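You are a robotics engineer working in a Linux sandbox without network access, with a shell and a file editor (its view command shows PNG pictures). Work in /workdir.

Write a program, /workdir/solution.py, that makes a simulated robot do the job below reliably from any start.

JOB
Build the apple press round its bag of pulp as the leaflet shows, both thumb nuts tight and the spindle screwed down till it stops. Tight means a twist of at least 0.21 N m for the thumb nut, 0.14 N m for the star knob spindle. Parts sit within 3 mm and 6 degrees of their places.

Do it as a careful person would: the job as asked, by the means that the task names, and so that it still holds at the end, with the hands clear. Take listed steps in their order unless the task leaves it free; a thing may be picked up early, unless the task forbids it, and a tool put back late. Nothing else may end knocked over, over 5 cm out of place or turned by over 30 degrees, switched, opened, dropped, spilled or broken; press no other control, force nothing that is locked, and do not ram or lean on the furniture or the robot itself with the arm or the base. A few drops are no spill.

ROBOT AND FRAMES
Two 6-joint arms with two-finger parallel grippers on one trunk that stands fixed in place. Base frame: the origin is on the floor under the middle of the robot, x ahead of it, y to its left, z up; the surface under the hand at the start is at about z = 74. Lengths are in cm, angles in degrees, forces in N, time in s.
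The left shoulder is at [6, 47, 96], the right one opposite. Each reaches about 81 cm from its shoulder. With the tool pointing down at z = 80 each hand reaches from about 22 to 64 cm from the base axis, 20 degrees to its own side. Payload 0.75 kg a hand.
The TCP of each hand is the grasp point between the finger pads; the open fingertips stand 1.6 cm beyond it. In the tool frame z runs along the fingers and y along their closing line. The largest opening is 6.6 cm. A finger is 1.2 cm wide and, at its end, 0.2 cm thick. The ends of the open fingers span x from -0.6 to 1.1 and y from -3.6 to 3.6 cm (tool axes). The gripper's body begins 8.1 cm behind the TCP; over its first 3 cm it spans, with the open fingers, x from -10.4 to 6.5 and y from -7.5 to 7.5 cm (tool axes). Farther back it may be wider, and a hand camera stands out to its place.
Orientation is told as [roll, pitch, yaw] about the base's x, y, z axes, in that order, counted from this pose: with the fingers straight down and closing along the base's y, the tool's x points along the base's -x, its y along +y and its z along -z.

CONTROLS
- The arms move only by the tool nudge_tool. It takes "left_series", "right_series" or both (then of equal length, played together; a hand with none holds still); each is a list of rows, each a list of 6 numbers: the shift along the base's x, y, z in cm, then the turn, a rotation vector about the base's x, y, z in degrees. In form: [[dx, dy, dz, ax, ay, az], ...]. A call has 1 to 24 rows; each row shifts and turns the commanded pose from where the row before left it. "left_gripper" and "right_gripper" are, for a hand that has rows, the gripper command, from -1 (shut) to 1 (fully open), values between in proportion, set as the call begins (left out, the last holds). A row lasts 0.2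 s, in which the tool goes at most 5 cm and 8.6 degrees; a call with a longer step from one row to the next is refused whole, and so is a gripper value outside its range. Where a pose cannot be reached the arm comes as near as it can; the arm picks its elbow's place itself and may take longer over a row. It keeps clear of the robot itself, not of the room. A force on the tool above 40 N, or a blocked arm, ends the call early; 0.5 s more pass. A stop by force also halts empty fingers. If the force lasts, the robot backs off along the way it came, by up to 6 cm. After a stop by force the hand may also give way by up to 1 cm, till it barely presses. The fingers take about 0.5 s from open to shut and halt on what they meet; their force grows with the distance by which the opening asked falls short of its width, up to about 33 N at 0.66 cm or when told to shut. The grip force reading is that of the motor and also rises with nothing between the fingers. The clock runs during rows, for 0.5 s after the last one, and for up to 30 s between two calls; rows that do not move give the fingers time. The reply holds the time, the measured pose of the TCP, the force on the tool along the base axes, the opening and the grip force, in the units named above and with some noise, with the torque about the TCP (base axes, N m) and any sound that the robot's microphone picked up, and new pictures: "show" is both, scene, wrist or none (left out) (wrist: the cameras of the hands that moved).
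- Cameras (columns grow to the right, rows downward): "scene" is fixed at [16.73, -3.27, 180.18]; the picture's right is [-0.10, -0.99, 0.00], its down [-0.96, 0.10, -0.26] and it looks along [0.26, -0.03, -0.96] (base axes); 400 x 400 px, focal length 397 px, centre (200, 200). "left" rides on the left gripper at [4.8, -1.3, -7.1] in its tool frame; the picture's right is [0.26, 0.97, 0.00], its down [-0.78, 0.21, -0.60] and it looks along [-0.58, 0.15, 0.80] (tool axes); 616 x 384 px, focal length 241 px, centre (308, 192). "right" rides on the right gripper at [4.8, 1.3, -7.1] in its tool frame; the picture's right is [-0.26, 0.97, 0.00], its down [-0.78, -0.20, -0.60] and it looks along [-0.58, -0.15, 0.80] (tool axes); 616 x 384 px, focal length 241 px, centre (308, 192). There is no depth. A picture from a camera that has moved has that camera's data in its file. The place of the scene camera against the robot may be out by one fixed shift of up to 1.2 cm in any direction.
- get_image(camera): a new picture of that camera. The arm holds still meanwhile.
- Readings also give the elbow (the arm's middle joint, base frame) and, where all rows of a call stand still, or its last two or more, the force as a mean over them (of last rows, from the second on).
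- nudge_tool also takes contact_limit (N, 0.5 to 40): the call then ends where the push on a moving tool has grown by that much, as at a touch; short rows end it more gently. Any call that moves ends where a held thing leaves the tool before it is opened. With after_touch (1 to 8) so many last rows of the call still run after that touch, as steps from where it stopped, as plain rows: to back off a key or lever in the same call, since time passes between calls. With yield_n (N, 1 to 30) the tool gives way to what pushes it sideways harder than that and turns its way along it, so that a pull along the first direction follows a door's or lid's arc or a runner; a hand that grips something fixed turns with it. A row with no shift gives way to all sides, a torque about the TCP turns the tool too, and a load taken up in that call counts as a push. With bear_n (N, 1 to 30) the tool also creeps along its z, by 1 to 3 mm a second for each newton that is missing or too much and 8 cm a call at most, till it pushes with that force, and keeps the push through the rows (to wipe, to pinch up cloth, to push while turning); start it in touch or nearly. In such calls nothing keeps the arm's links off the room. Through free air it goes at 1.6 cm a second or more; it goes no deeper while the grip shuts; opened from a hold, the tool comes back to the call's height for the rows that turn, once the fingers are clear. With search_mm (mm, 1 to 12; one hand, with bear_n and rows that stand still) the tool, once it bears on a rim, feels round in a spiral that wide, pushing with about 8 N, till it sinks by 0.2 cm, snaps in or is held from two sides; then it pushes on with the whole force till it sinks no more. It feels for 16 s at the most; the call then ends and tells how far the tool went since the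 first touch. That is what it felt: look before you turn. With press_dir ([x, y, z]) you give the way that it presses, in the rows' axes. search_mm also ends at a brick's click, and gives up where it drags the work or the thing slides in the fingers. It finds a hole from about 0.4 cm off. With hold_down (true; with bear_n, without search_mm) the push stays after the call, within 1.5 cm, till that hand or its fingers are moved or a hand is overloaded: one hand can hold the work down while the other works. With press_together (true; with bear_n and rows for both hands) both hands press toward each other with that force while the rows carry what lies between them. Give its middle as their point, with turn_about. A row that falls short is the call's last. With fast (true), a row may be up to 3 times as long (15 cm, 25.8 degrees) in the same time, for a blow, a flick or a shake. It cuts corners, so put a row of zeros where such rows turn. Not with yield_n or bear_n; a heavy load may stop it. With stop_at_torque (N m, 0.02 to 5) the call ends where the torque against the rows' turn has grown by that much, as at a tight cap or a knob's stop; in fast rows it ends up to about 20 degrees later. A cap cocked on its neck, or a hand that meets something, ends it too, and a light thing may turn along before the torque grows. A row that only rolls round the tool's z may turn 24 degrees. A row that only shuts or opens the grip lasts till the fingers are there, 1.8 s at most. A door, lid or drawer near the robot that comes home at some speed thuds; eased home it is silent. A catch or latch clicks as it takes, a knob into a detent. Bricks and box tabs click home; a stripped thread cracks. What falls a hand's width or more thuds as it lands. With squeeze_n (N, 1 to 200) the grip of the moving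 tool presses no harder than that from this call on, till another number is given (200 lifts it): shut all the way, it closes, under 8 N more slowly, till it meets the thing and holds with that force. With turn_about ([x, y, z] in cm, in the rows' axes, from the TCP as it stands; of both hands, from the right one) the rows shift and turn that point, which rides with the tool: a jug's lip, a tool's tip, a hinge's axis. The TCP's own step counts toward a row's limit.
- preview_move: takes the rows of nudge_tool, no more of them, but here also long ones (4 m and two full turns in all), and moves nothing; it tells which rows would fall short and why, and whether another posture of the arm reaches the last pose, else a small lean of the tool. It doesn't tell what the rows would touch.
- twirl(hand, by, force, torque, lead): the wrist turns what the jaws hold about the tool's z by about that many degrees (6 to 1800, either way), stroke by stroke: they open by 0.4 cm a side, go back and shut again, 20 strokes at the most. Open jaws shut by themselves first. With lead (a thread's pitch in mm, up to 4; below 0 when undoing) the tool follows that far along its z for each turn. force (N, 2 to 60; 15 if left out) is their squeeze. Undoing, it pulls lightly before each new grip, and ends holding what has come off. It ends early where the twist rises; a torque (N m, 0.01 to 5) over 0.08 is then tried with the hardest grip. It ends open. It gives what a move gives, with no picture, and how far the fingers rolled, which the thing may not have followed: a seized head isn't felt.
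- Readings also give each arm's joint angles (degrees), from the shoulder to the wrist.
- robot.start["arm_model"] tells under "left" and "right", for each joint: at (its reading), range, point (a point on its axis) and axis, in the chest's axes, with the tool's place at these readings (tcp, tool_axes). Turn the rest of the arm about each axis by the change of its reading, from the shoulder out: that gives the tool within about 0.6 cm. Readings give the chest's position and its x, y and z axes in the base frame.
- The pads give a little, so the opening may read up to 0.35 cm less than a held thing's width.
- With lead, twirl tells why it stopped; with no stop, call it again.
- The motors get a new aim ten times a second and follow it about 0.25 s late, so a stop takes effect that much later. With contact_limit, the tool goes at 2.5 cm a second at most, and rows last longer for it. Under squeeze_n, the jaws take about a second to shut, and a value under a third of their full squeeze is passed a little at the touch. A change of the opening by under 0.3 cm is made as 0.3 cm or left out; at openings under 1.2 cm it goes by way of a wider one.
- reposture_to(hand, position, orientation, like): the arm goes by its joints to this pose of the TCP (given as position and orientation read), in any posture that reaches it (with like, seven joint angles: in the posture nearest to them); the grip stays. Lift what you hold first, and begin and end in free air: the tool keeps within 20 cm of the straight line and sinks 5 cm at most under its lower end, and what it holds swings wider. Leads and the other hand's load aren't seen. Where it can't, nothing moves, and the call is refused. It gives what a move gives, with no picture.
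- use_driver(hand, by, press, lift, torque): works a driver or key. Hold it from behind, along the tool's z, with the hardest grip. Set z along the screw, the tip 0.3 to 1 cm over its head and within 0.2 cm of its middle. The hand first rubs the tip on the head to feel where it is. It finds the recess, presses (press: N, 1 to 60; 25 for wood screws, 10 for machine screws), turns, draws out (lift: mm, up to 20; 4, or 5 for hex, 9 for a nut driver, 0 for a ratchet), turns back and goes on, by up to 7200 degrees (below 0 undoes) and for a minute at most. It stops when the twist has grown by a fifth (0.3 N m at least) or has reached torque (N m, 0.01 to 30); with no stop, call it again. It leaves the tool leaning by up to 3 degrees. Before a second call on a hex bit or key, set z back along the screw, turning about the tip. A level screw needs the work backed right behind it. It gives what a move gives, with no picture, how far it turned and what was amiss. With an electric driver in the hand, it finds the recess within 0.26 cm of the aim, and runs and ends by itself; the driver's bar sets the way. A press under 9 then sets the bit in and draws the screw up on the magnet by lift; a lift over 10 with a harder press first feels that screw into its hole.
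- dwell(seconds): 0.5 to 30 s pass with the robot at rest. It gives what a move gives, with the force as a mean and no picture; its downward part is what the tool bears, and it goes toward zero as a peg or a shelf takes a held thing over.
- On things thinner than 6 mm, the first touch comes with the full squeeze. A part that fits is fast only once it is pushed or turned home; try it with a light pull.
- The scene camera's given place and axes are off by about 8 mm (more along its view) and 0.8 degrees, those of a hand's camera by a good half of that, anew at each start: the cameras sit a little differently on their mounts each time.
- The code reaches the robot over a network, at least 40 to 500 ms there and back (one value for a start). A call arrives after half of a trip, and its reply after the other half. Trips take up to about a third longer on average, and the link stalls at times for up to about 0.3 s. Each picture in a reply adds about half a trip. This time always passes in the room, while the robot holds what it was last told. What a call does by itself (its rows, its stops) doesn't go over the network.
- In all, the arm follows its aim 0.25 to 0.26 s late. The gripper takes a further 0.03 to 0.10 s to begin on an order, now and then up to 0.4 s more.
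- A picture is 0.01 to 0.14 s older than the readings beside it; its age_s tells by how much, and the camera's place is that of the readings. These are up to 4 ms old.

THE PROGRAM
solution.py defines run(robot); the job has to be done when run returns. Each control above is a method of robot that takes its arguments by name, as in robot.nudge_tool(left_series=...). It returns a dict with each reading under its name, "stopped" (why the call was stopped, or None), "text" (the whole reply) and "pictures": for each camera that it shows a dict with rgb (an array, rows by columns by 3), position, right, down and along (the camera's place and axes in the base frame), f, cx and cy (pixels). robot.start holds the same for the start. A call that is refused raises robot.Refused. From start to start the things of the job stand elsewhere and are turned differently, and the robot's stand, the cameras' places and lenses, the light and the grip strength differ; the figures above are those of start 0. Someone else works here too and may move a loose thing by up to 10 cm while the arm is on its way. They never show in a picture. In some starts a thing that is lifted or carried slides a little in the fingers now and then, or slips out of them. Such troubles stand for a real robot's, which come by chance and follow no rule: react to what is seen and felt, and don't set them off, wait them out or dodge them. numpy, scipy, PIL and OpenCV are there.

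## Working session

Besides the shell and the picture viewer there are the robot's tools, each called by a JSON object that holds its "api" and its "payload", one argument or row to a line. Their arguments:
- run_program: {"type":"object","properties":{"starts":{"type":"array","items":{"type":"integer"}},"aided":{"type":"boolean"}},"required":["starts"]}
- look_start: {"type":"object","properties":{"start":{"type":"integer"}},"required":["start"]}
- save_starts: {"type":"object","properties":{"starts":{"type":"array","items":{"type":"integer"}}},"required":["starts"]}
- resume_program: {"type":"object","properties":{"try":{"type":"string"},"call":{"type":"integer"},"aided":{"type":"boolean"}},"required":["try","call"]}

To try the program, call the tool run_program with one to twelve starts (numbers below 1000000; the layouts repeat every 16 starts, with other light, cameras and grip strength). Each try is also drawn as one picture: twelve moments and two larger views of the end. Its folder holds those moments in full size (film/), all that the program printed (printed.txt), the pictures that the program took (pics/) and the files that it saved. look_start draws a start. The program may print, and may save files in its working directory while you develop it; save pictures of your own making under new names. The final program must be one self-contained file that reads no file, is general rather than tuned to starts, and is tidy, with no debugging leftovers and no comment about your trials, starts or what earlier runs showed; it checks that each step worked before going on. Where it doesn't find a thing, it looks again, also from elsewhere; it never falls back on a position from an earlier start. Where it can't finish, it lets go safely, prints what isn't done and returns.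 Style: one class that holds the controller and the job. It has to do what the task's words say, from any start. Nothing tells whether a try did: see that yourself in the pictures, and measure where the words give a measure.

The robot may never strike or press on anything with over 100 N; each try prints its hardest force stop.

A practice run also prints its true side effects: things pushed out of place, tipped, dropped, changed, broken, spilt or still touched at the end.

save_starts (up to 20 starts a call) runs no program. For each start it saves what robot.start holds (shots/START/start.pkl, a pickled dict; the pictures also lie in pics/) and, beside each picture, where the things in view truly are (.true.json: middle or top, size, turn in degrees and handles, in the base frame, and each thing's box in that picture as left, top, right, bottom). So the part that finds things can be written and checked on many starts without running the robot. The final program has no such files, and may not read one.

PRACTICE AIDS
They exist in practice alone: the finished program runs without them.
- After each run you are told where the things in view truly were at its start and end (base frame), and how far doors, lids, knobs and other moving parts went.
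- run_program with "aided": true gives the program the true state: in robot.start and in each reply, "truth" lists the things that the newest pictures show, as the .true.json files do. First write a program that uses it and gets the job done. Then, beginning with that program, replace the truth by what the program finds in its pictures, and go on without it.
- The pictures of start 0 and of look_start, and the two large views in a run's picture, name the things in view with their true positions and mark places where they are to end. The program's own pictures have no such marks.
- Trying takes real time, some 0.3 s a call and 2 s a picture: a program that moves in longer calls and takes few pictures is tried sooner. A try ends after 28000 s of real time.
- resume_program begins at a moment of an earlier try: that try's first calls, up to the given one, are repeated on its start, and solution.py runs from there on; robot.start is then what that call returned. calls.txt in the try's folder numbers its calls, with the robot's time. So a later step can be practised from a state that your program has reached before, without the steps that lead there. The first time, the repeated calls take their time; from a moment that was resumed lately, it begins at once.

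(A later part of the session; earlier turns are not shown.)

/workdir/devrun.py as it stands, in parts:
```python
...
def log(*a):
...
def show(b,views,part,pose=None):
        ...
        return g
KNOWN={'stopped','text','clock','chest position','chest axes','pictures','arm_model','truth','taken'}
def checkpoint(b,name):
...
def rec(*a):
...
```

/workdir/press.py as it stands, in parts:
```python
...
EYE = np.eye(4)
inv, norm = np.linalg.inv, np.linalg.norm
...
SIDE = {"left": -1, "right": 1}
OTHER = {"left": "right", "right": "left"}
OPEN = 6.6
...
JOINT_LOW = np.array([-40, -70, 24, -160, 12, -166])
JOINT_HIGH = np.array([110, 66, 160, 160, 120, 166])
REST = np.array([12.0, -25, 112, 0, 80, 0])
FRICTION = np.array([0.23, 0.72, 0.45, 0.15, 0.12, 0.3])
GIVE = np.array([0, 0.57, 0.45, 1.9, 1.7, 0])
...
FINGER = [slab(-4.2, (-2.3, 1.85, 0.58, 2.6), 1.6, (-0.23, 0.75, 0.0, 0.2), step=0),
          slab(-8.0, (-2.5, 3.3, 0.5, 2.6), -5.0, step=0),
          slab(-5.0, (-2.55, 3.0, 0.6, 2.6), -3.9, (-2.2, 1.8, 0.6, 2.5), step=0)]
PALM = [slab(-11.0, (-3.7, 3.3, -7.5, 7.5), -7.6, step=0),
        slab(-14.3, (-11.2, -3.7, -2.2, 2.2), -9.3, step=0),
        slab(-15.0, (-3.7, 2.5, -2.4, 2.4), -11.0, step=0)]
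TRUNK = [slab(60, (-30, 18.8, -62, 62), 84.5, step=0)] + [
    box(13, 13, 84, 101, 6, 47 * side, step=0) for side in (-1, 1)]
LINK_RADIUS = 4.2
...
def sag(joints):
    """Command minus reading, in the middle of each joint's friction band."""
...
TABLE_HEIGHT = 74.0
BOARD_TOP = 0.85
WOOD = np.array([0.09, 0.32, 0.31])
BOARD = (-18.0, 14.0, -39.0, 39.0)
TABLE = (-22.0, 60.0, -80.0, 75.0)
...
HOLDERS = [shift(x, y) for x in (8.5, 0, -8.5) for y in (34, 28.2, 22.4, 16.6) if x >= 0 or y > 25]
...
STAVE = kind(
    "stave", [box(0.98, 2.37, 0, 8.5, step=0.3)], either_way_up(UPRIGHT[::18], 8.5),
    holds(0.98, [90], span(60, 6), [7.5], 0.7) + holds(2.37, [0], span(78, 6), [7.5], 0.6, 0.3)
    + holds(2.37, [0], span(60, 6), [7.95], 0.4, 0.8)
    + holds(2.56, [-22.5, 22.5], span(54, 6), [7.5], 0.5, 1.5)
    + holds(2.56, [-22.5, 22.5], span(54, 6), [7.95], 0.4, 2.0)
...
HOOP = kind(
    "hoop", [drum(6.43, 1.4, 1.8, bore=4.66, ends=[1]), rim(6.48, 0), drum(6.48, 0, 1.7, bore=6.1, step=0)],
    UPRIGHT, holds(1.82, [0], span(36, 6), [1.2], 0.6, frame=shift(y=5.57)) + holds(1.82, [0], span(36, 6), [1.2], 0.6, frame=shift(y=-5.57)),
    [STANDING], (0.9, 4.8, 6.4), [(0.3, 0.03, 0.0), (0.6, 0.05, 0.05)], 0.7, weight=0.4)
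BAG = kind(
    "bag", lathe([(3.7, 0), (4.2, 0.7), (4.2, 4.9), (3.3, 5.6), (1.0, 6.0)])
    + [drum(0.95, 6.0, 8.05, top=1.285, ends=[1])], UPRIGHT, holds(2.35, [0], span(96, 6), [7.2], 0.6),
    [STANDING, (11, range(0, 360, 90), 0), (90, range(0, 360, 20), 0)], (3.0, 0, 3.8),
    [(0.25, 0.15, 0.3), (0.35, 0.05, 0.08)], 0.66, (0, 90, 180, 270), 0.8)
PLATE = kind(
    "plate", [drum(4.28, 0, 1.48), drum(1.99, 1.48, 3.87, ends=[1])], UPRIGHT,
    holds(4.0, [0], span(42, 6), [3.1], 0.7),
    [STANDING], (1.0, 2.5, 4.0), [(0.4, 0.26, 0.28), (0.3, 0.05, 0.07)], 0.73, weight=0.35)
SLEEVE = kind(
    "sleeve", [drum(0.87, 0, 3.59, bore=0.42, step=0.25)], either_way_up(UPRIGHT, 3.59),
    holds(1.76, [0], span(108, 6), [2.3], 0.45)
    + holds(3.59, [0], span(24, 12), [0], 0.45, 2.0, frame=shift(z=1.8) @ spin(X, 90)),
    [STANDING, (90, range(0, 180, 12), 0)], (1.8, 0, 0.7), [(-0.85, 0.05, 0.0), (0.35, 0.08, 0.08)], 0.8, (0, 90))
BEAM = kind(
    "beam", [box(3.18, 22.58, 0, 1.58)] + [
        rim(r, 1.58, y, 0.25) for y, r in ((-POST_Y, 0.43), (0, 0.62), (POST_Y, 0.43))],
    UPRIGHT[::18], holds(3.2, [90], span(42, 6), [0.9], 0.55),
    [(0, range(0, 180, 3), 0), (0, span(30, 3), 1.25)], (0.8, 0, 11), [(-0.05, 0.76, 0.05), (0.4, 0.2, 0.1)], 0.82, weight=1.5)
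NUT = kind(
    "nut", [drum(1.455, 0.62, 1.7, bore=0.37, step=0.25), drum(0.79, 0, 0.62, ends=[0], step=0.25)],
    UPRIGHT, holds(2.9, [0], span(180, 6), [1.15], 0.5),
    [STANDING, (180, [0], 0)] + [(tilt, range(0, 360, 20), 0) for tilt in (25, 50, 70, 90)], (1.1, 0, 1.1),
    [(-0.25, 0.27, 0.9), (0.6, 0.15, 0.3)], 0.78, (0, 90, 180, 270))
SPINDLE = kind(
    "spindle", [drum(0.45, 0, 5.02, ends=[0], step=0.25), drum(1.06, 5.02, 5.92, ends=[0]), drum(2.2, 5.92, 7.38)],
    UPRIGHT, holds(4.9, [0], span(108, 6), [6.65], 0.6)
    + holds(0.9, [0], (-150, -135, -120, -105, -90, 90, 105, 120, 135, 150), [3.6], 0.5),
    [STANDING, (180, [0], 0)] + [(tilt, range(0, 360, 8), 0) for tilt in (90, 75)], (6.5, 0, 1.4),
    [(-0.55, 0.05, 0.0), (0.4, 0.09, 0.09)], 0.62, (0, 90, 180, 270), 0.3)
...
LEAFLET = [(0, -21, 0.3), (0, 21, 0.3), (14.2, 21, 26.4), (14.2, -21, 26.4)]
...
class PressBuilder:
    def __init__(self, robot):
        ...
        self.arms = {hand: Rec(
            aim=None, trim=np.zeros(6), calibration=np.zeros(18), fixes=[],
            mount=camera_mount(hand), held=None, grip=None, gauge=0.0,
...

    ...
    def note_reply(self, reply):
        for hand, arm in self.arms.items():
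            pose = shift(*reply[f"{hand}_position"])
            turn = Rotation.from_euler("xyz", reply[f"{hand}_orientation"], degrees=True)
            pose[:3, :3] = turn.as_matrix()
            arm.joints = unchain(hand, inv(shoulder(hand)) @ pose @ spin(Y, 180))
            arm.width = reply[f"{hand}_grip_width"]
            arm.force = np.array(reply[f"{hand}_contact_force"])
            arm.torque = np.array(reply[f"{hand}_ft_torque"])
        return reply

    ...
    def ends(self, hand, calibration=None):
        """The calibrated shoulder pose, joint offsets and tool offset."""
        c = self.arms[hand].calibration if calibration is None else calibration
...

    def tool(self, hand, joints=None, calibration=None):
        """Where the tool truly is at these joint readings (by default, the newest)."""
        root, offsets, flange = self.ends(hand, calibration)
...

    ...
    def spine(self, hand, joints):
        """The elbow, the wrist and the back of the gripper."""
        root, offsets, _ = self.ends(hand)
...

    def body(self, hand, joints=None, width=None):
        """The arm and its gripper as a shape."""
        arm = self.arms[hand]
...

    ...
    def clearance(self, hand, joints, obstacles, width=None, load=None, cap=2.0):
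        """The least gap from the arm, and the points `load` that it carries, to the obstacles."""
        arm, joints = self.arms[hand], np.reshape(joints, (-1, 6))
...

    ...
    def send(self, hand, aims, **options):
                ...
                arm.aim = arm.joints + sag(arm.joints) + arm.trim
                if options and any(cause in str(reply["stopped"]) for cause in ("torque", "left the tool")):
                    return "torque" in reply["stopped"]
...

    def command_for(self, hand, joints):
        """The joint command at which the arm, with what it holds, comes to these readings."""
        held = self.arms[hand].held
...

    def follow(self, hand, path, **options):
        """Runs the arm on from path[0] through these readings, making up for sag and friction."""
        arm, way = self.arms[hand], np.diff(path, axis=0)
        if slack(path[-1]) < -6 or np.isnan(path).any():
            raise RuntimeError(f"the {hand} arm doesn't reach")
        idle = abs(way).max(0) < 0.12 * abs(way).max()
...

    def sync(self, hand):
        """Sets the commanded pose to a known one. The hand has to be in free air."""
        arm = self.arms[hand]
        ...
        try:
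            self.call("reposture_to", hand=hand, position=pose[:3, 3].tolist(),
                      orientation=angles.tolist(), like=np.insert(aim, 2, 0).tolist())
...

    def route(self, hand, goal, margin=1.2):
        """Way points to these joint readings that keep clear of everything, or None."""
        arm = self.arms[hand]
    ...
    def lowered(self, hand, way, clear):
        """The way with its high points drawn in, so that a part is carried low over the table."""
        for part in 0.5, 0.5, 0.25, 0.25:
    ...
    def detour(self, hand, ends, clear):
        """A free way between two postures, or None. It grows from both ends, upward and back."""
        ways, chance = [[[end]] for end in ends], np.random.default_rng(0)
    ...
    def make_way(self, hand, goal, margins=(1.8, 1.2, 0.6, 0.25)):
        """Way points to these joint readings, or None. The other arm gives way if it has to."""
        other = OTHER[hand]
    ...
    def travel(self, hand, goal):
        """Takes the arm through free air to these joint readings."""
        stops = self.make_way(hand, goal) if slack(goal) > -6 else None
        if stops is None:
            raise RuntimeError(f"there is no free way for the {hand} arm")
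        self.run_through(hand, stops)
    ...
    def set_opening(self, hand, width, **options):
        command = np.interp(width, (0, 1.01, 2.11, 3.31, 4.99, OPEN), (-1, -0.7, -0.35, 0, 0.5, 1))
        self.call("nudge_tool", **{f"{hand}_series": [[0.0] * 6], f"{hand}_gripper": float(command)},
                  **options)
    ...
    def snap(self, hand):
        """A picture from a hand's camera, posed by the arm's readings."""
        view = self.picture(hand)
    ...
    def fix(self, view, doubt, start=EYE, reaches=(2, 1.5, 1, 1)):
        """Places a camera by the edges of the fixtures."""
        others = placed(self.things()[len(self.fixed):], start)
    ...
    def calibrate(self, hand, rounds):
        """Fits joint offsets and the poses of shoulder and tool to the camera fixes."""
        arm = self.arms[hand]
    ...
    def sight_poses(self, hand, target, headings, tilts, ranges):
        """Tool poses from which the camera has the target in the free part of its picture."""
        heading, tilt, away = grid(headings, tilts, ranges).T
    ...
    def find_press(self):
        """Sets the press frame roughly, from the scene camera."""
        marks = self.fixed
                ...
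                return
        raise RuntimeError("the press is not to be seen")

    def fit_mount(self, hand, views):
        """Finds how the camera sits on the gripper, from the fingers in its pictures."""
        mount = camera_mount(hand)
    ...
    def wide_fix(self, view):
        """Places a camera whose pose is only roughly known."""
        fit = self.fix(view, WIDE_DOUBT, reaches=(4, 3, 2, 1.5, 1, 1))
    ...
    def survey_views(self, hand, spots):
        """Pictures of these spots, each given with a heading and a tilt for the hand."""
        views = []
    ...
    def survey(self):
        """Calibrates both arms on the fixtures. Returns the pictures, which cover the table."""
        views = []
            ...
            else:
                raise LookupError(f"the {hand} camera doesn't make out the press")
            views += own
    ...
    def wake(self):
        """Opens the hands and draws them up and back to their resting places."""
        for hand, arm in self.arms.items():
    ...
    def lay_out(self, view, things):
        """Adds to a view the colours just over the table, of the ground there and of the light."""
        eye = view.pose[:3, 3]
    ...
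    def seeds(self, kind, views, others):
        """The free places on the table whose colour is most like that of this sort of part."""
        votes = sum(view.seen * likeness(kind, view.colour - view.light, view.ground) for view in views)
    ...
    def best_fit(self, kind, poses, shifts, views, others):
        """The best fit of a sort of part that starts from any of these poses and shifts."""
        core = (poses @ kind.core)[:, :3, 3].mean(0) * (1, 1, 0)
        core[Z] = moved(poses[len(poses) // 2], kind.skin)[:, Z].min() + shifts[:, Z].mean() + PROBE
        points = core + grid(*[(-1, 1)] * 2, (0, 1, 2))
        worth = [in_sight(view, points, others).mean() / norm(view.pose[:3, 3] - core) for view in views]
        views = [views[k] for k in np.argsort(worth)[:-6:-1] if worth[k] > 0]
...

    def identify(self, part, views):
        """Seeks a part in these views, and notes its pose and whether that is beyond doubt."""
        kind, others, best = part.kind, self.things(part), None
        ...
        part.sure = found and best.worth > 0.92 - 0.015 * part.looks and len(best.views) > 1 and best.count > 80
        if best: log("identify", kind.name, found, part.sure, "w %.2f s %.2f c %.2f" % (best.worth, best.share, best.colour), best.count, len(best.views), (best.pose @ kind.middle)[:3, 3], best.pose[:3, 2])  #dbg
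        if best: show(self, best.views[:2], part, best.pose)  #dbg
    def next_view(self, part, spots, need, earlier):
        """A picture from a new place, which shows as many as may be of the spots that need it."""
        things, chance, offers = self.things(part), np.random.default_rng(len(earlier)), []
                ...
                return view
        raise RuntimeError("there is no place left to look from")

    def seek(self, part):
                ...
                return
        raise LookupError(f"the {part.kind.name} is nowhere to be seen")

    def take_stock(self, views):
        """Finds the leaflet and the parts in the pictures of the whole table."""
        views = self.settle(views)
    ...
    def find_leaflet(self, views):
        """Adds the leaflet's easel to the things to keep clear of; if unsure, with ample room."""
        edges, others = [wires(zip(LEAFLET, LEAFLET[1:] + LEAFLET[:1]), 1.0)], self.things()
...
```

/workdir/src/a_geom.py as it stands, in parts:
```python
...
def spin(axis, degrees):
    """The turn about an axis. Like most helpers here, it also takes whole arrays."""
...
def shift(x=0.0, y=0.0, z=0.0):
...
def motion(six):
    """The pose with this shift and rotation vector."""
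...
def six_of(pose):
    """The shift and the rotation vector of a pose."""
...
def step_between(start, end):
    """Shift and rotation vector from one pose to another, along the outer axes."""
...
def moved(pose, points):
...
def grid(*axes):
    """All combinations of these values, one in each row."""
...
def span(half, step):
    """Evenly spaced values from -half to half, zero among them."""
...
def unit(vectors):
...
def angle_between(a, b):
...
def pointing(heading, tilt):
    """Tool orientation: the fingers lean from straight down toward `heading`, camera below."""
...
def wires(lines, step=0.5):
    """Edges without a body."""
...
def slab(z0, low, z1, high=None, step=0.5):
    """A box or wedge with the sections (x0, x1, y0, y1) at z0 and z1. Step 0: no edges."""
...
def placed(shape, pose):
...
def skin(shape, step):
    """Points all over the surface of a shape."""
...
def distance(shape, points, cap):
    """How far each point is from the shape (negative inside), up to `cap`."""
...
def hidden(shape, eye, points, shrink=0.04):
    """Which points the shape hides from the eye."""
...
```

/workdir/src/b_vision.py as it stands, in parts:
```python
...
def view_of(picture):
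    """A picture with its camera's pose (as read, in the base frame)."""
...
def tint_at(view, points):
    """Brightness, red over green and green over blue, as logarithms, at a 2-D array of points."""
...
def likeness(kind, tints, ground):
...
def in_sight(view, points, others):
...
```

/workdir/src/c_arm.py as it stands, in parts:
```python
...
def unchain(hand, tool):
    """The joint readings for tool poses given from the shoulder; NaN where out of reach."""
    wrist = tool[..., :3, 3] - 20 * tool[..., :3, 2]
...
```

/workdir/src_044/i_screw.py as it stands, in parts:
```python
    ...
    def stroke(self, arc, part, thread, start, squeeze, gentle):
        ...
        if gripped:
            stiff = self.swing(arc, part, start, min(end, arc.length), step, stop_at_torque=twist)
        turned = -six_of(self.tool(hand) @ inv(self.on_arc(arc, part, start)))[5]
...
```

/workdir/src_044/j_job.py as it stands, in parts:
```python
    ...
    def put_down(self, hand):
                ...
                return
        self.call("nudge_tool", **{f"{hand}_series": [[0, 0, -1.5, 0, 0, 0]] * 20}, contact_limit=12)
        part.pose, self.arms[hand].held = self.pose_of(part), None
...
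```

```bash
cd /workdir; cat > src/e_ctl.py <<'EOF'

# ---------------------------------------------------------------- controller and job

FINGER_SKIN = skin(FINGER[:1], 0.45), skin(FINGER[1:], 1.0)
HAND_CORNERS = np.vstack([solid.corners for solid in FINGER[:1] + PALM + camera_body("left")])
BACK_OFF = 3.5  # how far behind a hold the approach begins
SPARE, WIDE_SPARE, LET_GO = 1.1, 1.4, 0.6  # opening beyond the part: to take, screw, release
LIGHT_SQUEEZE, FULL_SQUEEZE = 10, 200
ARM_GAP, CARRY_HEIGHT, HALT_PRICE = 2.5, 25, 2.0
DETOURS = (0, 4), (0, 8), (3, 7), (0, 13), (5, 12), (10, 4), (10, 16), (18, 12), (16, 24), (30, 0)
MISS_WEIGHTS = np.array([1, 1, 0.3, 0.07, 0.07, 0.07])
RELUCTANCE = np.array([0.08, 0.12, 0.09, 0.03, 0.03, 0.02])  # of each joint, in fine moves
SIGHT = unit(np.array([-0.27, 0.0, 1.0]))  # a hand camera's line of sight between the fingers
SURVEY = [(0, -4, 0, 20), (0, 0, 45, 35), (-2, 0, -45, 5), (-12, 0, 10, -5), (6, 8, -10, 40),
          (-12, 18, 0, -10), (8, 20, -30, 10), (14, 30, 0, 25), (2, 32, 40, -10),
          (-14, 38, 0, -10), (4, 45, -20, 5), (0, 12, 70, 45)]  # x, y, heading and tilt
CALIBRATION_DOUBT = np.array([1.5, 1.5, 1.5, 4, 4, 4] + [3] * 3 + [2] * 3 + [0.15] * 3 + [0.3] * 3)
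WIDE_DOUBT, FINE_DOUBT = [1.5] * 3 + [3] * 3, [0.08] * 3 + [0.12] * 3
FIX_NOISE = np.diag(np.square([0.02] * 3 + [0.04] * 3))
NO_SHIFT = np.zeros((1, 3))
CELL, CELL_GRID, PROBE = 0.4, (116, 290), 1.0  # a map of the table, at PROBE over it
CELLS = grid(-21.6 + CELL * np.arange(CELL_GRID[0]), -58 + CELL * np.arange(CELL_GRID[1]), [PROBE])
CELLS[:, Z] += BOARD_TOP * on_board(CELLS)


class PressBuilder:
    """Steers both arms, keeps track of the parts and builds the press."""

    def __init__(self, robot):
        self.robot = robot
        self.troubles = (RuntimeError, robot.Refused)
        self.base = EYE
        self.fixed = fixtures()
        self.parts = [new_part(STAVE, holder_place(holder).pose) for holder in HOLDERS]
        self.arms = {hand: Rec(
            aim=None, trim=np.zeros(6), calibration=np.zeros(18), fixes=[],
            mount=camera_mount(hand), held=None, grip=None, gauge=0.0,
            palm=skin(PALM + camera_body(hand), 1.1)) for hand in SIDE}
        self.note_reply(robot.start)
        for arm in self.arms.values():
            arm.aim = arm.joints + sag(arm.joints)

    # -- readings and the arms' model

    def note_reply(self, reply):
        for hand, arm in self.arms.items():
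            pose = shift(*reply[f"{hand}_position"])
            turn = Rotation.from_euler("xyz", reply[f"{hand}_orientation"], degrees=True)
            pose[:3, :3] = turn.as_matrix()
            arm.joints = unchain(hand, inv(shoulder(hand)) @ pose @ spin(Y, 180))
            arm.width = reply[f"{hand}_grip_width"]
            arm.force = np.array(reply[f"{hand}_contact_force"])  #dbg
            arm.torque = np.array(reply[f"{hand}_ft_torque"])  #dbg
        return reply

    def call(self, control, **arguments):
        return self.note_reply(getattr(self.robot, control)(**arguments))

    def nudge(self, hand, rows, **options):
        return self.call("nudge_tool", **{f"{hand}_series": rows}, **options)

    def ends(self, hand, calibration=None):
        """The calibrated shoulder pose, joint offsets and tool offset."""
        c = self.arms[hand].calibration if calibration is None else calibration
        return self.base @ shoulder(hand) @ motion(c[6:12]), c[:6], motion(c[12:])

    def tool(self, hand, joints=None, calibration=None):
        """Where the tool truly is at these joint readings (by default, the newest)."""
        root, offsets, flange = self.ends(hand, calibration)
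        joints = self.arms[hand].joints if joints is None else joints
        return root @ chain(hand, joints + offsets)[1] @ flange

    def joints_for(self, hand, tool):
        """The joint readings at which the tool truly has this pose."""
        root, offsets, flange = self.ends(hand)
        return unchain(hand, inv(root) @ tool @ inv(flange)) - offsets

    def spine(self, hand, joints):
        """The elbow, the wrist and the back of the gripper."""
        root, offsets, _ = self.ends(hand)
        elbow, tool = [root @ pose for pose in chain(hand, joints + offsets)]
        return np.concatenate([elbow[..., None, :3, 3],
                               moved(tool, np.array([[0, 0, -20.0], [0, 0, -17.0]]))], -2)

    def body(self, hand, joints=None, width=None):
        """The arm and its gripper as a shape."""
        arm = self.arms[hand]
        joints = arm.joints if joints is None else joints
        elbow, wrist, back = self.spine(hand, joints)
        gripper = mirrored(FINGER, arm.width if width is None else width) + PALM + camera_body(hand)
        return placed(gripper, self.tool(hand, joints)) + link(elbow, wrist) + link(wrist, back)

    # -- what stands where

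    def hand_with(self, part):
        return next((hand for hand, arm in self.arms.items() if arm.held is part), None)

    def pose_of(self, part):
        hand = self.hand_with(part)
        return self.tool(hand) @ self.arms[hand].grip if hand else part.pose

    def things(self, leave_out=None):
        """Table and board, then the other fixtures, then every part whose place is known."""
        shape = list(self.fixed)
        for part in self.parts:
            if part.pose is not None and part is not leave_out:
                shape += placed(part.kind.shape, self.pose_of(part))
        return shape

    def clearance(self, hand, joints, obstacles, width=None, load=None, cap=2.0):
        """The least gap from the arm, and the points `load` that it carries, to the obstacles."""
        arm, joints = self.arms[hand], np.reshape(joints, (-1, 6))
        sets = [(arm.palm, 0.6)] + ([] if load is None else [(load, 0.0)])
        for points, pad in zip(FINGER_SKIN, (0.0, 0.4)):
            one = points + (0, (arm.width if width is None else width) / 2, 0)
            sets.append((np.vstack([one, one * (1, -1, 1)]), pad))
        local = np.vstack([points for points, _ in sets])
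        pads = np.concatenate([np.full(len(points), pad) for points, pad in sets])
        gaps = distance(obstacles, moved(self.tool(hand, joints), local).reshape(-1, 3), cap + 0.6)
        elbow, wrist, back = np.moveaxis(self.spine(hand, joints), 1, 0)
        axis = np.stack([back] + [wrist + (elbow - wrist) * k / 12 for k in range(13)], 1)
        links = distance(obstacles, axis.reshape(-1, 3), cap + LINK_RADIUS) - LINK_RADIUS
        return np.minimum((gaps.reshape(len(joints), -1) - pads).min(1),
                          links.reshape(len(joints), -1).min(1))

    def load_of(self, hand):
        """Points all over the held part, in the tool frame."""
        arm = self.arms[hand]
        return None if arm.held is None else moved(arm.grip, arm.held.kind.skin)

    # -- moving

    def send(self, hand, aims, twist=None):
        """Runs the arm through these joint commands. Tells whether the twist limit ended that."""
        arm, rows = self.arms[hand], []
        poses = chain(hand, np.vstack([arm.aim, aims]))[1]
        before = arm.joints  #dbg
        for row in step_between(poses[:-1], poses[1:]):
            count = int(max(norm(row[:3]) / 4.5, norm(row[3:]) / 8)) + 1
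            rows += [(row / count).tolist()] * count
        options = {"stop_at_torque": twist} if twist else {}
        for first in range(0, len(rows), 24):
            reply = self.nudge(hand, rows[first:first + 24], **options)
            if reply["stopped"] or any("out of reach" in key for key in reply):
                arm.aim, cause = arm.joints + sag(arm.joints) + arm.trim, str(reply["stopped"])
                if twist and ("torque" in cause or "left the tool" in cause):
                    return "torque" in cause
                raise RuntimeError(f"the {hand} arm stopped short: {cause}")
        rec("send", hand, arm.aim, np.array(aims), before, arm.joints, arm.trim, reply["clock"], arm.held is not None, arm.force)  #dbg
        arm.aim = np.array(aims[-1])
        return False

    def command_for(self, hand, joints):
        """The joint command at which the arm, with what it holds, comes to these readings."""
        held = self.arms[hand].held
        heights = chain(hand, joints[..., None, :] + np.eye(7, 6, -1))[1][..., Z, 3]
        levers = heights[..., 1:] - heights[..., :1]
        return joints + sag(joints) + (0 if held is None else held.kind.weight) * GIVE * levers

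    def follow(self, hand, path, twist=None):
        """Runs the arm on from path[0] through these readings, making up for sag and friction."""
        arm, way = self.arms[hand], np.diff(path, axis=0)
        if slack(path[-1]) < -6 or np.isnan(path).any():
            raise RuntimeError(f"the {hand} arm doesn't reach")
        idle = abs(way).max(0) < 0.12 * abs(way).max()
        push = np.clip(np.where(idle, (path[-1] - arm.joints) / 0.1, way / 0.02), -1, 1)
        return self.send(hand, self.command_for(hand, path[1:]) + arm.trim + FRICTION * push, twist)

    def sync(self, hand):
        """Sets the commanded pose to a known one. The hand has to be in free air."""
        arm = self.arms[hand]
        aim = self.command_for(hand, np.clip(arm.joints, JOINT_LOW, JOINT_HIGH))
        pose = shoulder(hand) @ chain(hand, aim)[1] @ spin(Y, 180)
        angles = Rotation.from_matrix(pose[:3, :3]).as_euler("xyz", degrees=True)
        try:
            self.call("reposture_to", hand=hand, position=pose[:3, 3].tolist(),
                      orientation=angles.tolist(), like=np.insert(aim, 2, 0).tolist())
        except self.robot.Refused:
            return
        arm.aim, arm.trim = aim, np.zeros(6)

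    def route(self, hand, goal, margin=1.2):
        """Way points to these joint readings that keep clear of everything, or None."""
        arm = self.arms[hand]
        things, other, load = self.things(arm.held), self.body(OTHER[hand]), self.load_of(hand)

        def gaps(joints):
            to_things = self.clearance(hand, joints, things, load=load, cap=margin)
            to_other = self.clearance(hand, joints, other, load=load, cap=margin + ARM_GAP)
            return np.array([to_things, to_other - ARM_GAP])

        ends = np.array([arm.joints, goal])
        tools, at_ends = self.tool(hand, ends), gaps(ends).clip(None, margin) - 0.15

        def clear(start, end):
            path = sweep(start, end, 1.5)
            away = cdist(self.tool(hand, path)[:, :3, 3], tools[:, :3, 3])
            need = np.minimum((at_ends[:, None] + 0.15 * away).min(2), margin - 0.1)
            return all((gaps(path[k::3]) >= need[:, k::3]).all() for k in range(min(3, len(path))))

        if at_ends[1, 1] < 0:
            return None
        way = list(ends) if clear(*ends) else self.detour(hand, ends, clear)
        if way is None:
            return None
        return (way if arm.held is None else self.lowered(hand, way, clear))[1:]

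    def detour(self, hand, ends, clear):
        """A free way between two postures, or None. It grows from both ends, upward and back."""
        ways, chance = [[[end]] for end in ends], np.random.default_rng(0)
        for turn in range(2 * len(DETOURS) + 200):
            own, far = ways[turn % 2], ways[1 - turn % 2]
            usual = turn < 2 * len(DETOURS)
            way = own[0 if usual else chance.integers(len(own))]
            tool = self.tool(hand, way[-1])
            back = unit((self.ends(hand)[0] - tool)[:3, 3] * (1, 1, 0))
            draw, rise = DETOURS[turn // 2] if usual else chance.uniform(0, 2.5 * len(way), 2)
            step = back * draw + (0, 0, rise) + (not usual) * chance.normal(0, (4, 4, 0))
            joints = self.joints_for(hand, shift(*step) @ tool) if draw < 30 else REST
            if slack(joints) > -3 and clear(way[-1], joints):
                own.append(way + [joints])
                for end in far if usual else far[-3:]:
                    if clear(joints, end[-1]):
                        return (own[-1] + end[::-1])[::-1 if turn % 2 else 1]
        return None

    def lowered(self, hand, way, clear):
        """The way with its high points drawn in, so that a part is carried low over the table."""
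        for share in 0.5, 0.5, 0.25, 0.25:
            for k in range(1, len(way) - 1):
                before, after = way[k - 1], way[k + 1]
                for toward in (before + after) / 2, before, after:
                    trial = way[k] + share * (toward - way[k])
                    was, now = self.tool(hand, np.array([way[k], trial]))[:, Z, 3]
                    if was > max(now, CARRY_HEIGHT) and clear(before, trial) and clear(trial, after):
                        way[k] = trial
        return way

    def make_way(self, hand, goal):
        """Way points to these joint readings, or None. The other arm gives way if it has to."""
        other = OTHER[hand]
        for margin in 1.8, 1.2, 0.6, 0.25:
            stops = self.route(hand, goal, margin)
            if stops is None and norm(self.arms[other].joints - REST) > 5:
                self.run_through(other, self.route(other, REST, margin) or [])
                stops = self.route(hand, goal, margin)
            if stops is not None:
                log("margin", margin) if margin < 1 else None  #dbg
                return stops
        return None

    def travel(self, hand, goal):
        """Takes the arm through free air to these joint readings."""
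        stops = self.make_way(hand, goal) if slack(goal) > -6 else None
        if stops is None:
            raise RuntimeError(f"there is no free way for the {hand} arm")
        self.run_through(hand, stops)
        self.sync(hand)

    def go_to(self, hand, tool):
        """Takes the arm through free air to this tool pose."""
        self.travel(hand, self.joints_for(hand, tool))

    def run_through(self, hand, stops):
        """Runs the arm from way point to way point, easing in and out."""
        arm = self.arms[hand]
        for stop in stops:
            count = len(sweep(arm.joints, stop, 4.0 if arm.held is None else 2.5)) + 2
            eased = (1 - np.cos(np.linspace(0, np.pi, count + 1)))[:, None] / 2
            self.follow(hand, arm.joints + (stop - arm.joints) * eased)

    def set_opening(self, hand, width, **options):
        command = np.interp(width, (0, 1.01, 2.11, 3.31, 4.99, OPEN), (-1, -0.7, -0.35, 0, 0.5, 1))
        self.nudge(hand, [[0.0] * 6], **{f"{hand}_gripper": float(command)}, **options)

    # -- looking

    def picture(self, camera):
        return view_of(self.robot.get_image(camera=camera)["pictures"][camera])

    def snap(self, hand):
        """A picture from a hand's camera, posed by the arm's readings."""
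        view, other = self.picture(hand), self.arms[OTHER[hand]]
        view.hand, view.width, view.other = hand, self.arms[hand].width, (other.joints, other.width)
        view.joints = unchain(hand, inv(shoulder(hand)) @ view.pose @ inv(camera_mount(hand)))
        self.arms[hand].joints = view.joints
        return self.posed(view)

    def posed(self, view, change=EYE):
        """Sets a view's camera, and the robot's parts before it, by the arm's calibration."""
        tool = inv(change) @ self.tool(view.hand, view.joints)
        view.pose = tool @ self.arms[view.hand].mount
        fingers = placed(mirrored(FINGER, view.width), tool)
        view.robot = fingers + self.body(OTHER[view.hand], *view.other)
        return view

    def fix(self, view, doubt, start=EYE, reaches=(2, 1.5, 1, 1)):
        """Places a camera by the edges of the fixtures."""
        others = placed(self.things()[len(self.fixed):], start)
        fit = align(placed(self.fixed, start), view.pose, [view], others, doubt, reaches)
        fit.change = fit.change @ start
        return fit

    def learn(self, view, fit, doubt):
        """Keeps a camera fix for the arm's calibration."""
        firm = fit.firmness + 1e-3 * np.eye(6)
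        rest = solve(firm, fit.six / np.square(doubt)).clip(-0.5, 0.5)
        camera = inv(fit.change) @ view.pose @ inv(motion(rest))
        weight = np.linalg.cholesky(inv(inv(firm) + FIX_NOISE)).T
        self.arms[view.hand].fixes.append((view.joints, camera, weight))

    def calibrate(self, hand, rounds):
        """Fits joint offsets and the poses of shoulder and tool to the camera fixes."""
        arm = self.arms[hand]
        joints, cameras, weights = [np.array(column) for column in zip(*arm.fixes)]

        def misses(calibration):
            six = six_of(inv(cameras) @ self.tool(hand, joints, calibration) @ arm.mount)
            return (weights @ six[..., None])[..., 0]

        for _ in range(rounds):
            miss = misses(arm.calibration)
            trust = 1 / np.sqrt(1 + (miss ** 2).mean(1, keepdims=True) / 4)
            rates = np.array([((misses(arm.calibration + 0.01 * way) - miss) * trust).ravel() / 0.01
                              for way in np.eye(18)])
            prior = 1 / CALIBRATION_DOUBT ** 2
            pull = rates @ (miss * trust).ravel() + prior * arm.calibration
            arm.calibration = arm.calibration - solve(rates @ rates.T + np.diag(prior), pull)

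    def settle(self, view):
        """Places a view's camera as exactly as the fixtures in it allow."""
        fit = self.fix(view, FINE_DOUBT)
        return self.posed(view, fit.change) if fit.share > 0.4 and fit.count > 60 else view

    def look(self, *hands):
        """New pictures from these hands, each of which also refines the arm's calibration."""
        views = [self.snap(hand) for hand in hands]
        for view in views:
            fit = self.fix(view, FINE_DOUBT)
            log("  fix", view.hand, round(fit.share, 2), fit.count, fit.six)  #dbg
            if fit.share > 0.4 and fit.count > 60:
                self.learn(view, fit, FINE_DOUBT)
                self.posed(view, fit.change)
                self.calibrate(view.hand, 1)
        return views

    def sight_poses(self, hand, target, headings, tilts, ranges):
        """Tool poses from which the camera has the target in the free part of its picture."""
        heading, tilt, away = grid(headings, tilts, ranges).T
        to_target = np.asarray(target) - self.ends(hand)[0][:3, 3]
        poses = pointing(heading + np.degrees(np.arctan2(to_target[Y], to_target[X])), tilt)
        reach = self.arms[hand].mount[:3, 3] + away[:, None] * SIGHT
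        poses[:, :3, 3] = target - (poses[:, :3, :3] @ reach[..., None])[..., 0]
        return poses

    # -- getting one's bearings

    def wake(self):
        """Opens the hands and draws them up and back to their resting places."""
        for hand in SIDE:
            self.set_opening(hand, OPEN)
            high = self.joints_for(hand, shift(z=8) @ self.tool(hand))
            if self.tool(hand)[Z, 3] < TABLE_HEIGHT + 30 and slack(high) > 0:
                self.run_through(hand, [high])
            self.run_through(hand, [REST])
            self.sync(hand)

    def find_press(self):
        """Sets the press frame roughly, from the scene camera."""
        turns = shift(48, 0, TABLE_HEIGHT) @ spin(Z, span(20, 2))
        shifts = grid(span(16, 0.4), span(24, 0.4), [0])
        for _ in range(3):
            view = self.picture("scene")
            view.robot = self.body("left") + self.body("right")
            poses = search(self.fixed, turns, shifts, [view], [], 2, 4, 300)
            fits = [align(placed(self.fixed, pose), pose, [view], [], [2] * 6) for pose in poses]
            fit, pose = max(zip(fits, poses), key=lambda pair: pair[0].share)
            if fit.share > 0.55:
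                x, y, _, _, _, yaw = six_of(fit.change @ pose)
                self.base = inv(shift(x, y, TABLE_HEIGHT) @ spin(Z, yaw))
                self.fixed += placed(TRUNK, self.base)
                return
        raise LookupError("the press is not to be seen")

    def fit_mount(self, hand, views):
        """Finds how the camera sits on the gripper, from the fingers in its pictures."""
        mount, doubt = camera_mount(hand), [0.5] * 3 + [0.1] * 3
        own = [Rec(**{**vars(view), "pose": mount, "robot": [], "maps": {}}) for view in views]
        edges = finger_edges(views[0].width)
        starts = search(edges, [EYE], grid(*[span(1.3, 0.1)] * 3), own[:4], [], 2, 2, 60)
        fits = [align(placed(edges, start), mount, own, [], doubt, (5, 4, 3, 2, 1, 1))
                for start in starts]
        fit, start = max(zip(fits, starts), key=lambda pair: pair[0].share)
        self.arms[hand].mount = inv(fit.change @ start) @ mount

    def wide_fix(self, view):
        """Places a camera whose pose is only roughly known."""
        fit = self.fix(view, WIDE_DOUBT, reaches=(4, 3, 2, 1.5, 1, 1))
        if fit.share < 0.7:
            frame = view.pose
            starts = search(self.fixed, frame @ spin(Z, span(10, 2)) @ inv(frame),
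                            grid(span(6, 0.2), span(6, 0.2), span(1.5, 1.5)) @ frame[:3, :3].T,
                            [view], [], 2, 4)
            fits = [self.fix(view, WIDE_DOUBT, start, (6, 4, 3, 2, 1.5, 1, 1)) for start in starts]
            fit = max(fits + [fit], key=lambda one: one.share)
        return fit

    def survey_views(self, hand, spots):
        """Pictures of these spots, each given with a heading and a tilt for the hand."""
        views, (headings, tilts, ranges) = [], (span(30, 15), span(30, 5), (26, 30, 34))
        strain = norm((grid(headings, tilts, ranges) - (0, 0, 26)) * (0.4, 1, 2), axis=1)
        for x, y, heading, tilt in spots:
            poses = self.sight_poses(hand, (x, y, 0), heading + headings, tilt + tilts, ranges)
            joints = self.joints_for(hand, poses)
            front = moved(poses, PALM[1].corners)[..., X].max(1)
            good = (slack(joints) > 5) & (poses[:, Z, 3] > 22) & (front < 15)
            for k in np.argsort(strain + 1e3 * ~good)[:8]:
                if good[k] and self.route(hand, joints[k], 2.0):
                    self.travel(hand, joints[k])
                    views.append(self.snap(hand))
                    break
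        self.travel(hand, REST)
        return views

    def first_calibration(self, hand, views):
        """Calibrates an arm from scratch, the best fixes first. Tells whether that worked."""
        arm = self.arms[hand]
        self.fit_mount(hand, views)
        for spread in 0.03, 0.1, 0.3:
            fits = [self.wide_fix(self.posed(view)) for view in views]
            shares = np.array([fit.share * (fit.count > 150) for fit in fits])
            arm.fixes = []
            for k in np.flatnonzero(shares >= max(shares.max() - spread, min(0.55, shares.max()))):
                self.learn(views[k], fits[k], WIDE_DOUBT)
            self.calibrate(hand, 4)
            log("calibration", hand, shares, len(arm.fixes))  #dbg
        return (shares > 0.58).sum() >= 6

    def survey(self):
        """Calibrates both arms on the fixtures. Returns the pictures, which cover the table."""
        views = []
        for hand, side in SIDE.items():
            for turn in 0, 12, -12:
                own = self.survey_views(hand, [(x, -side * y, side * heading + turn, tilt)
                                               for x, y, heading, tilt in SURVEY])
                if self.first_calibration(hand, own):
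                    break
                self.arms[hand].calibration = np.zeros(18)
            else:
                raise LookupError(f"the {hand} camera doesn't make out the press")
            views += own
        return [self.settle(self.posed(view)) for view in views]
EOF
cat > src/f_find.py <<'EOF'

    # -- finding the parts

    def lay_out(self, view, things):
        """Adds to a view the colours just over the table, of the ground there and of the light."""
        eye = view.pose[:3, 3]
        hits = CELLS + (CELLS - eye) * (PROBE / (eye[Z] - CELLS[:, Z:]))
        view.seen = (norm(CELLS - eye, axis=1) < 48) & (hits[:, X] > TABLE[0])
        view.seen[view.seen] = in_sight(view, hits[view.seen], things)
        view.colour = tint_at(view, CELLS.reshape(*CELL_GRID, 3)).reshape(-1, 3)
        view.ground = WOOD * ~on_board(hits)[:, None]
        light = view.colour - view.ground
        usual = np.median(light[view.seen], 0) if view.seen.any() else 0
        levels = ((light - usual) * 100 * view.seen[:, None] + 128).clip(0, 255).astype(np.uint8)
        levels = cv2.medianBlur(levels.reshape(*CELL_GRID, 3), 45).reshape(-1, 3)
        view.light = usual - 1.28 + levels / 100

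    def seeds(self, kind, views, others):
        """The free places on the table whose colour is most like that of this sort of part."""
        looks = sum(view.seen for view in views)
        votes = sum(view.seen * likeness(kind, view.colour - view.light, view.ground)
                    for view in views)
        radius = norm(grid(span(12, CELL), span(12, CELL)), axis=1).reshape(61, 61)
        patch = ((radius >= kind.radii[0]) & (radius <= kind.radii[1])).astype(float)

        def over_patch(values):
            return cv2.filter2D((values / (looks + 0.3)).reshape(CELL_GRID), -1,
                                patch / patch.sum(), borderType=cv2.BORDER_CONSTANT).ravel()

        free = distance(others, CELLS, 1) > 0.7
        score = free * over_patch(votes) / (0.3 + 0.7 * over_patch(looks))
        least = max(0.4 * score.max(), 0.1 * min(1, 3 / kind.radii[1]))
        while score.max() > least:
            best = score.argmax()
            score[norm(CELLS - CELLS[best], axis=1) < 2.4] = 0
            yield CELLS[best] - (0, 0, PROBE)

    def guesses(self, part, views, others):
        """Sets of poses and shifts to try: askew where the part was, at rest on likely spots."""
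        kind = part.kind
        reach = 1.2 + 0.2 * kind.radii[1]
        spots = list(islice(self.seeds(kind, views, others[2:]), 20 if kind.radii[1] < 3 else 8))
        if part.pose is not None:
            core = shift(*(part.pose @ kind.core)[:3, 3])
            tilts = grid(span(24, 6), span(24, 6))
            yield (core @ spin(X, tilts[:, 0]) @ spin(Y, tilts[:, 1]) @ inv(core) @ part.pose,
                   grid(span(1.2, 0.2), span(1.2, 0.2), np.arange(-0.4, 2, 0.2)))
            spots.insert(0, core[:3, 3])
        for spot in spots:
            levels = np.unique(on_board(spot + grid(*[(-2, 0, 2)] * 2, [0])) * BOARD_TOP)
            yield shift(*spot[:2]) @ kind.rests, grid(*[span(reach, reach / 9)] * 2, levels)

    def best_fit(self, kind, poses, shifts, views, others):
        """The best fit of a sort of part that starts from any of these poses and shifts.

        Its worth grows with the edges and the colour that agree, and falls if it would float in
        the air or stick in something.
        """
        core = (poses @ kind.core)[:, :3, 3].mean(0)
        core[Z] = moved(poses[len(poses) // 2], kind.skin)[:, Z].min() + shifts[:, Z].mean() + PROBE
        points = core + grid(*[(-1, 1)] * 2, (0, 1, 2))
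        uses = [in_sight(view, points, others).mean() / norm(view.pose[:3, 3] - core)
                for view in views]
        views = [views[k] for k in np.argsort(uses)[:-6:-1] if uses[k] > 0]
        fits, cell = [], norm(CELLS - core, axis=1).argmin()
        for start in search(kind.shape, poses, shifts, views, others, 1, 3 + len(poses) // 12, 60):
            fit = align(placed(kind.shape, start), start @ kind.core, views, others,
                        [0.3] * 3 + [6] * 3)
            fit.pose, fit.views = fit.change @ start, views
            body = moved(fit.pose, kind.body)
            tints = [tint_at(view, body[None])[0, in_sight(view, body, others)] - view.light[cell]
                     for view in views]
            colour = likeness(kind, np.vstack([np.zeros(3), *tints]), WOOD * ~on_board(core)).mean()
            fit.colour = colour  #dbg
            gap = distance(others, moved(fit.pose, kind.skin), 1.5).min()
            unrest = max(gap - 0.3, -gap - 0.8, 0)
            fit.worth = 0.79 * fit.share / kind.usual + 0.3 * (colour - unrest)
            fits.append(fit)
        return max(fits, key=lambda fit: fit.worth)

    def identify(self, part, views):
        """Seeks a part in these views, and notes its pose and whether that is beyond doubt."""
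        kind, others, best = part.kind, self.things(part), None
        for view in views:
            self.lay_out(view, others[2:])
        for poses, shifts in self.guesses(part, views, others):
            fit = self.best_fit(kind, poses, shifts, views, others)
            if fit.count > 35 and (best is None or fit.worth > best.worth):
                best = fit
            if best is not None and best.worth > 0.92 and best.count > 80:
                break
        part.sure = False
        if best is not None and best.worth > 0.78:
            well_seen = len(best.views) > 1 and best.count > 80
            part.pose, part.sure = best.pose, well_seen and best.worth > 0.92 - 0.015 * part.looks
        if best: log("identify", kind.name, best.worth > 0.78, part.sure, "w %.2f s %.2f c %.2f" % (best.worth, best.share, best.colour), best.count, len(best.views), (best.pose @ kind.middle)[:3, 3], best.pose[:3, 2])  #dbg
        if best: show(self, best.views[:2], part, best.pose)  #dbg

    def viewpoints(self, spots, need, chance):
        """Postures of the empty hands that look at some of these spots, chosen by their need."""
        for hand, arm in self.arms.items():
            for target in spots[chance.choice(len(spots), 4, p=need ** 2 / (need ** 2).sum())]:
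                tools = self.sight_poses(hand, target, span(80, 20), range(-30, 60, 12), (19, 27))
                for tool, joints in zip(tools, self.joints_for(hand, tools)):
                    if arm.held is None and slack(joints) > 4 and tool[Z, 3] > 11:
                        eye = (tool @ arm.mount)[:3, 3]
                        seen = angle_between(spots - eye, tool[:3, :3] @ SIGHT) < 32
                        yield Rec(hand=hand, joints=joints, eye=eye, seen=seen)

    def next_view(self, part, spots, need, earlier):
        """A picture from a new place, which shows as many as may be of the spots that need it."""
        things, obstacles = self.things(part), self.things()
        eyes = np.array([view.pose[:3, 3] for view in earlier] + [(0, 0, 1e3)])

        def gain(eye, seen):
            novelty = 1 - np.exp(-(norm(eyes - eye, axis=1).min() / 13) ** 2)
            return novelty * seen * np.minimum(1, (20 / norm(spots - eye, axis=1)) ** 2)

        def best_first(offers):
            return sorted(offers, key=lambda offer: -gain(offer.eye, offer.seen) @ need)

        def roomy(offer):
            return self.clearance(offer.hand, offer.joints, obstacles, cap=3.5)[0] > 3

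        offers = best_first(self.viewpoints(spots, need, np.random.default_rng(len(earlier))))
        offers = list(islice(filter(roomy, offers), 50))
        for offer in offers:
            offer.seen[offer.seen] = ~hidden(things, offer.eye, spots[offer.seen])
        for offer in best_first(offers):
            if self.make_way(offer.hand, offer.joints):
                self.travel(offer.hand, offer.joints)
                view = self.look(offer.hand)[0]
                need *= 1 - 0.7 * gain(offer.eye, in_sight(view, spots, things))
                return view
        raise RuntimeError("there is no place left to look from")

    def seek(self, part):
        """Looks for a part from new places: round where it was last seen, then all over."""
        spots, views = CELLS.reshape(*CELL_GRID, 3)[::4, ::4].reshape(-1, 3), []
        need, known = np.full(len(spots), 0.004), None
        for looks in range(1, 9):
            if part.pose is not known:
                known = part.pose
                away = norm(spots[:, :2] - (known @ part.kind.middle)[:2, 3], axis=1)
                need += np.exp(-(away / 3) ** 2) + 0.15 * np.exp(-(away / 11) ** 2)
            for _ in range(2):
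                views.append(self.next_view(part, spots, need, views))
            part.looks = looks
            self.identify(part, views)
            if part.sure:
                return
        raise LookupError(f"the {part.kind.name} is nowhere to be seen")

    def find_leaflet(self, views):
        """Adds the leaflet's easel to the things to keep clear of; if unsure, with ample room."""
        edges, others = [wires(zip(LEAFLET, LEAFLET[1:] + LEAFLET[:1]), 1.0)], self.things()
        points = grid([20, 33], [-18, 18], [3, 22])
        views = sorted(views, key=lambda view: -in_sight(view, points, others).sum())[:8]
        starts = search(edges, shift(21) @ spin(Z, span(30, 1.5)),
                        grid(span(6, 0.3), span(18, 0.4), [0]), views, others, 2, 3, 60)
        fits = [align(placed(edges, start), start, views, others, [1, 1, 0.1, 0.3, 0.3, 2],
                      (5, 4, 3, 2, 1, 1)) for start in starts]
        fit, start = max(zip(fits, starts), key=lambda pair: pair[0].share)
        log("leaflet", six_of(fit.change @ start), round(fit.share, 2))  #dbg
        pose, half = (fit.change @ start, 21.3) if fit.share > 0.5 else (shift(BOARD[1] + 1.5), 36)
        easel = slab(0, (-0.5, 19, -half, half), 27, (14, 16, -half, half), step=0)
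        self.fixed += placed([easel], pose)

    def take_stock(self, views):
        """Finds the leaflet and the parts in the pictures of the whole table."""
        self.find_leaflet(views)
        for stave in self.parts:
            near = sorted(views, key=lambda view: norm((view.pose - stave.pose)[:3, 3]))[:8]
            fit = self.match(stave, near, stave.pose, [0.1, 0.1, 0.02, 1, 1, 1])
            stave.sure = fit.share > 0.7 * STAVE.usual
            log("stave", round(fit.share, 2), fit.count)  #dbg
        for kind in BEAM, PLATE, BAG, HOOP, SPINDLE, SLEEVE, SLEEVE, NUT, NUT:
            self.parts.append(new_part(kind))
            self.identify(self.parts[-1], views)
EOF
grep -n "UPRIGHT\|holder_of\|sight_poses\|settle" src/*.py t3[67].py devrun.py viz.py | cut -c1-140; cat t37.py; cat t36.py
```

```text
src/e_ctl.py:330:    def settle(self, view):
src/e_ctl.py:347:    def sight_poses(self, hand, target, headings, tilts, ranges):
src/e_ctl.py:413:            poses = self.sight_poses(hand, (x, y, 0), heading + headings, tilt + tilts, ranges)
src/e_ctl.py:452:        return [self.settle(self.posed(view)) for view in views]
src/f_find.py:103:                tools = self.sight_poses(hand, target, span(80, 20), range(-30, 60, 12), (19, 27))
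src/g_fine.py:68:        hands = list(SIDE) if source else [self.holder_of(part)]
src/g_fine.py:103:        if self.holder_of(part):
src/g_fine.py:126:                self.holder_of(part) or not sits(part, one))
src/h_hand.py:13:        tools = self.sight_poses(other, target, span(75, 15), np.arange(-10, 80, 10), (21, 25, 30, 36, 44))[0]
src/h_hand.py:202:                loose = not self.holder_of(part)
import t36
from t36 import *
t36.COMPARE=False
np.set_printoptions(precision=0,suppress=True,linewidth=200)
class S2(Sim):
    def route(s,hand,goal,margin=1.2):
        r=PressBuilder.route(s,hand,goal,margin); a=s.arms[hand]
        if r is not None and a.held is not None:
            J=np.array([a.joints]+list(r)); P=s.tool(hand,J)[:,:3,3]
            if P[:,2].max()>29 or len(r)>3:
                print(a.held.kind.name,hand,margin)
                for j,p in zip(J,P): print('    ',j,p,s.tool(hand,j)[:3,2]*10, s.clearance(hand,j,s.things(a.held),load=s.load_of(hand),cap=4)*10)
        return r
for k in sys.argv[1:]: dry(restore(None,'runs/040_start%s/stock.ck'%k,S2))
"""kinematic dry run comparing planners"""
from devrun import *
import press_old
press.log=lambda *a: None
ST=[]
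class Sim(PressBuilder):
    def run_through(s,hand,stops):
        for st in stops: s.arms[hand].joints=np.array(st)
    def sync(s,hand): pass
    def set_opening(s,hand,w,**k): s.arms[hand].width=w
    def route(s,hand,goal,margin=1.2):
        t=time.time(); r=PressBuilder.route(s,hand,goal,margin); t1=time.time()
        if COMPARE and (r is None or len(r)>1):
            s.sweep=lambda *a: sweep(*a[1:]); o=press_old.PressBuilder.route(s,hand,goal,margin); del s.sweep; t2=time.time()
            def m(r):
                if r is None: return (np.nan,)*3
                J=np.array([s.arms[hand].joints]+list(r)); return norm(np.diff(J,axis=0)*LEVERS,axis=1).sum(),len(r),s.tool(hand,J)[:,2,3].max()
            ST.append((s.arms[hand].held is not None,margin,t1-t,t2-t1,*m(r),*m(o)))
        return r
def dry(b,verbose=False):
    for i,(part,target) in enumerate(b.steps()):
        if part.pose is None: part.pose=target.pose; continue
        for _ in range(4):
            plan=b.first_leg(part,target); hand=plan.hand; arm=b.arms[hand]
            if verbose: print(i,part.kind.name,ps(plan))
            part.pose,rise=plan.start,b.source_of(part).rise; tool=part.pose@plan.hold.pose
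            try:
                b.set_opening(hand,min(plan.hold.width+plan.spare,OPEN)); b.travel(hand,b.joints_for(hand,tool@shift(z=-BACK_OFF)))
                arm.held,arm.grip,arm.width=part,inv(plan.hold.pose),plan.hold.width; arm.joints=b.joints_for(hand,shift(z=rise)@tool)
                b.travel(hand,b.joints_for(hand,b.carrying(plan,plan.target.rise))); b.watch(hand,part)
                arm.joints=b.joints_for(hand,b.carrying(plan,plan.drop)@shift(z=-BACK_OFF)); arm.width+=LET_GO
            except RuntimeError as e: print('  FAIL',i,part.kind.name,e); arm.joints=REST.copy()
            arm.held=None; part.pose=plan.goal
            if sits(part,target): break
if __name__=='__main__':
    COMPARE=True
    for k in sys.argv[1:]:
        b=restore(None,'runs/040_start%s/stock.ck'%k,Sim); dry(b)
    S=np.array(ST); np.set_printoptions(precision=2,suppress=True,linewidth=200)
    for held in 0,1:
        T=S[S[:,0]==held]; ok=~np.isnan(T).any(1)
        print('held',held,len(T),'fail new',np.isnan(T[:,4]).sum(),'old',np.isnan(T[:,7]).sum(),'only new fails',(np.isnan(T[:,4])&~np.isnan(T[:,7])).sum(),'time',T[:,2:4].mean(0),T[:,2:4].max(0),'new',T[ok,4:7].mean(0),T[ok,4:7].max(0),'old',T[ok,7:].mean(0),T[ok,7:].max(0))
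    for m in 1.8,1.2,.6,.25: print(m,[( (S[:,1]==m)&(S[:,0]==h)).sum() for h in (0,1)],[np.isnan(S[(S[:,1]==m)&(S[:,0]==h),4]).sum() for h in (0,1)])
```

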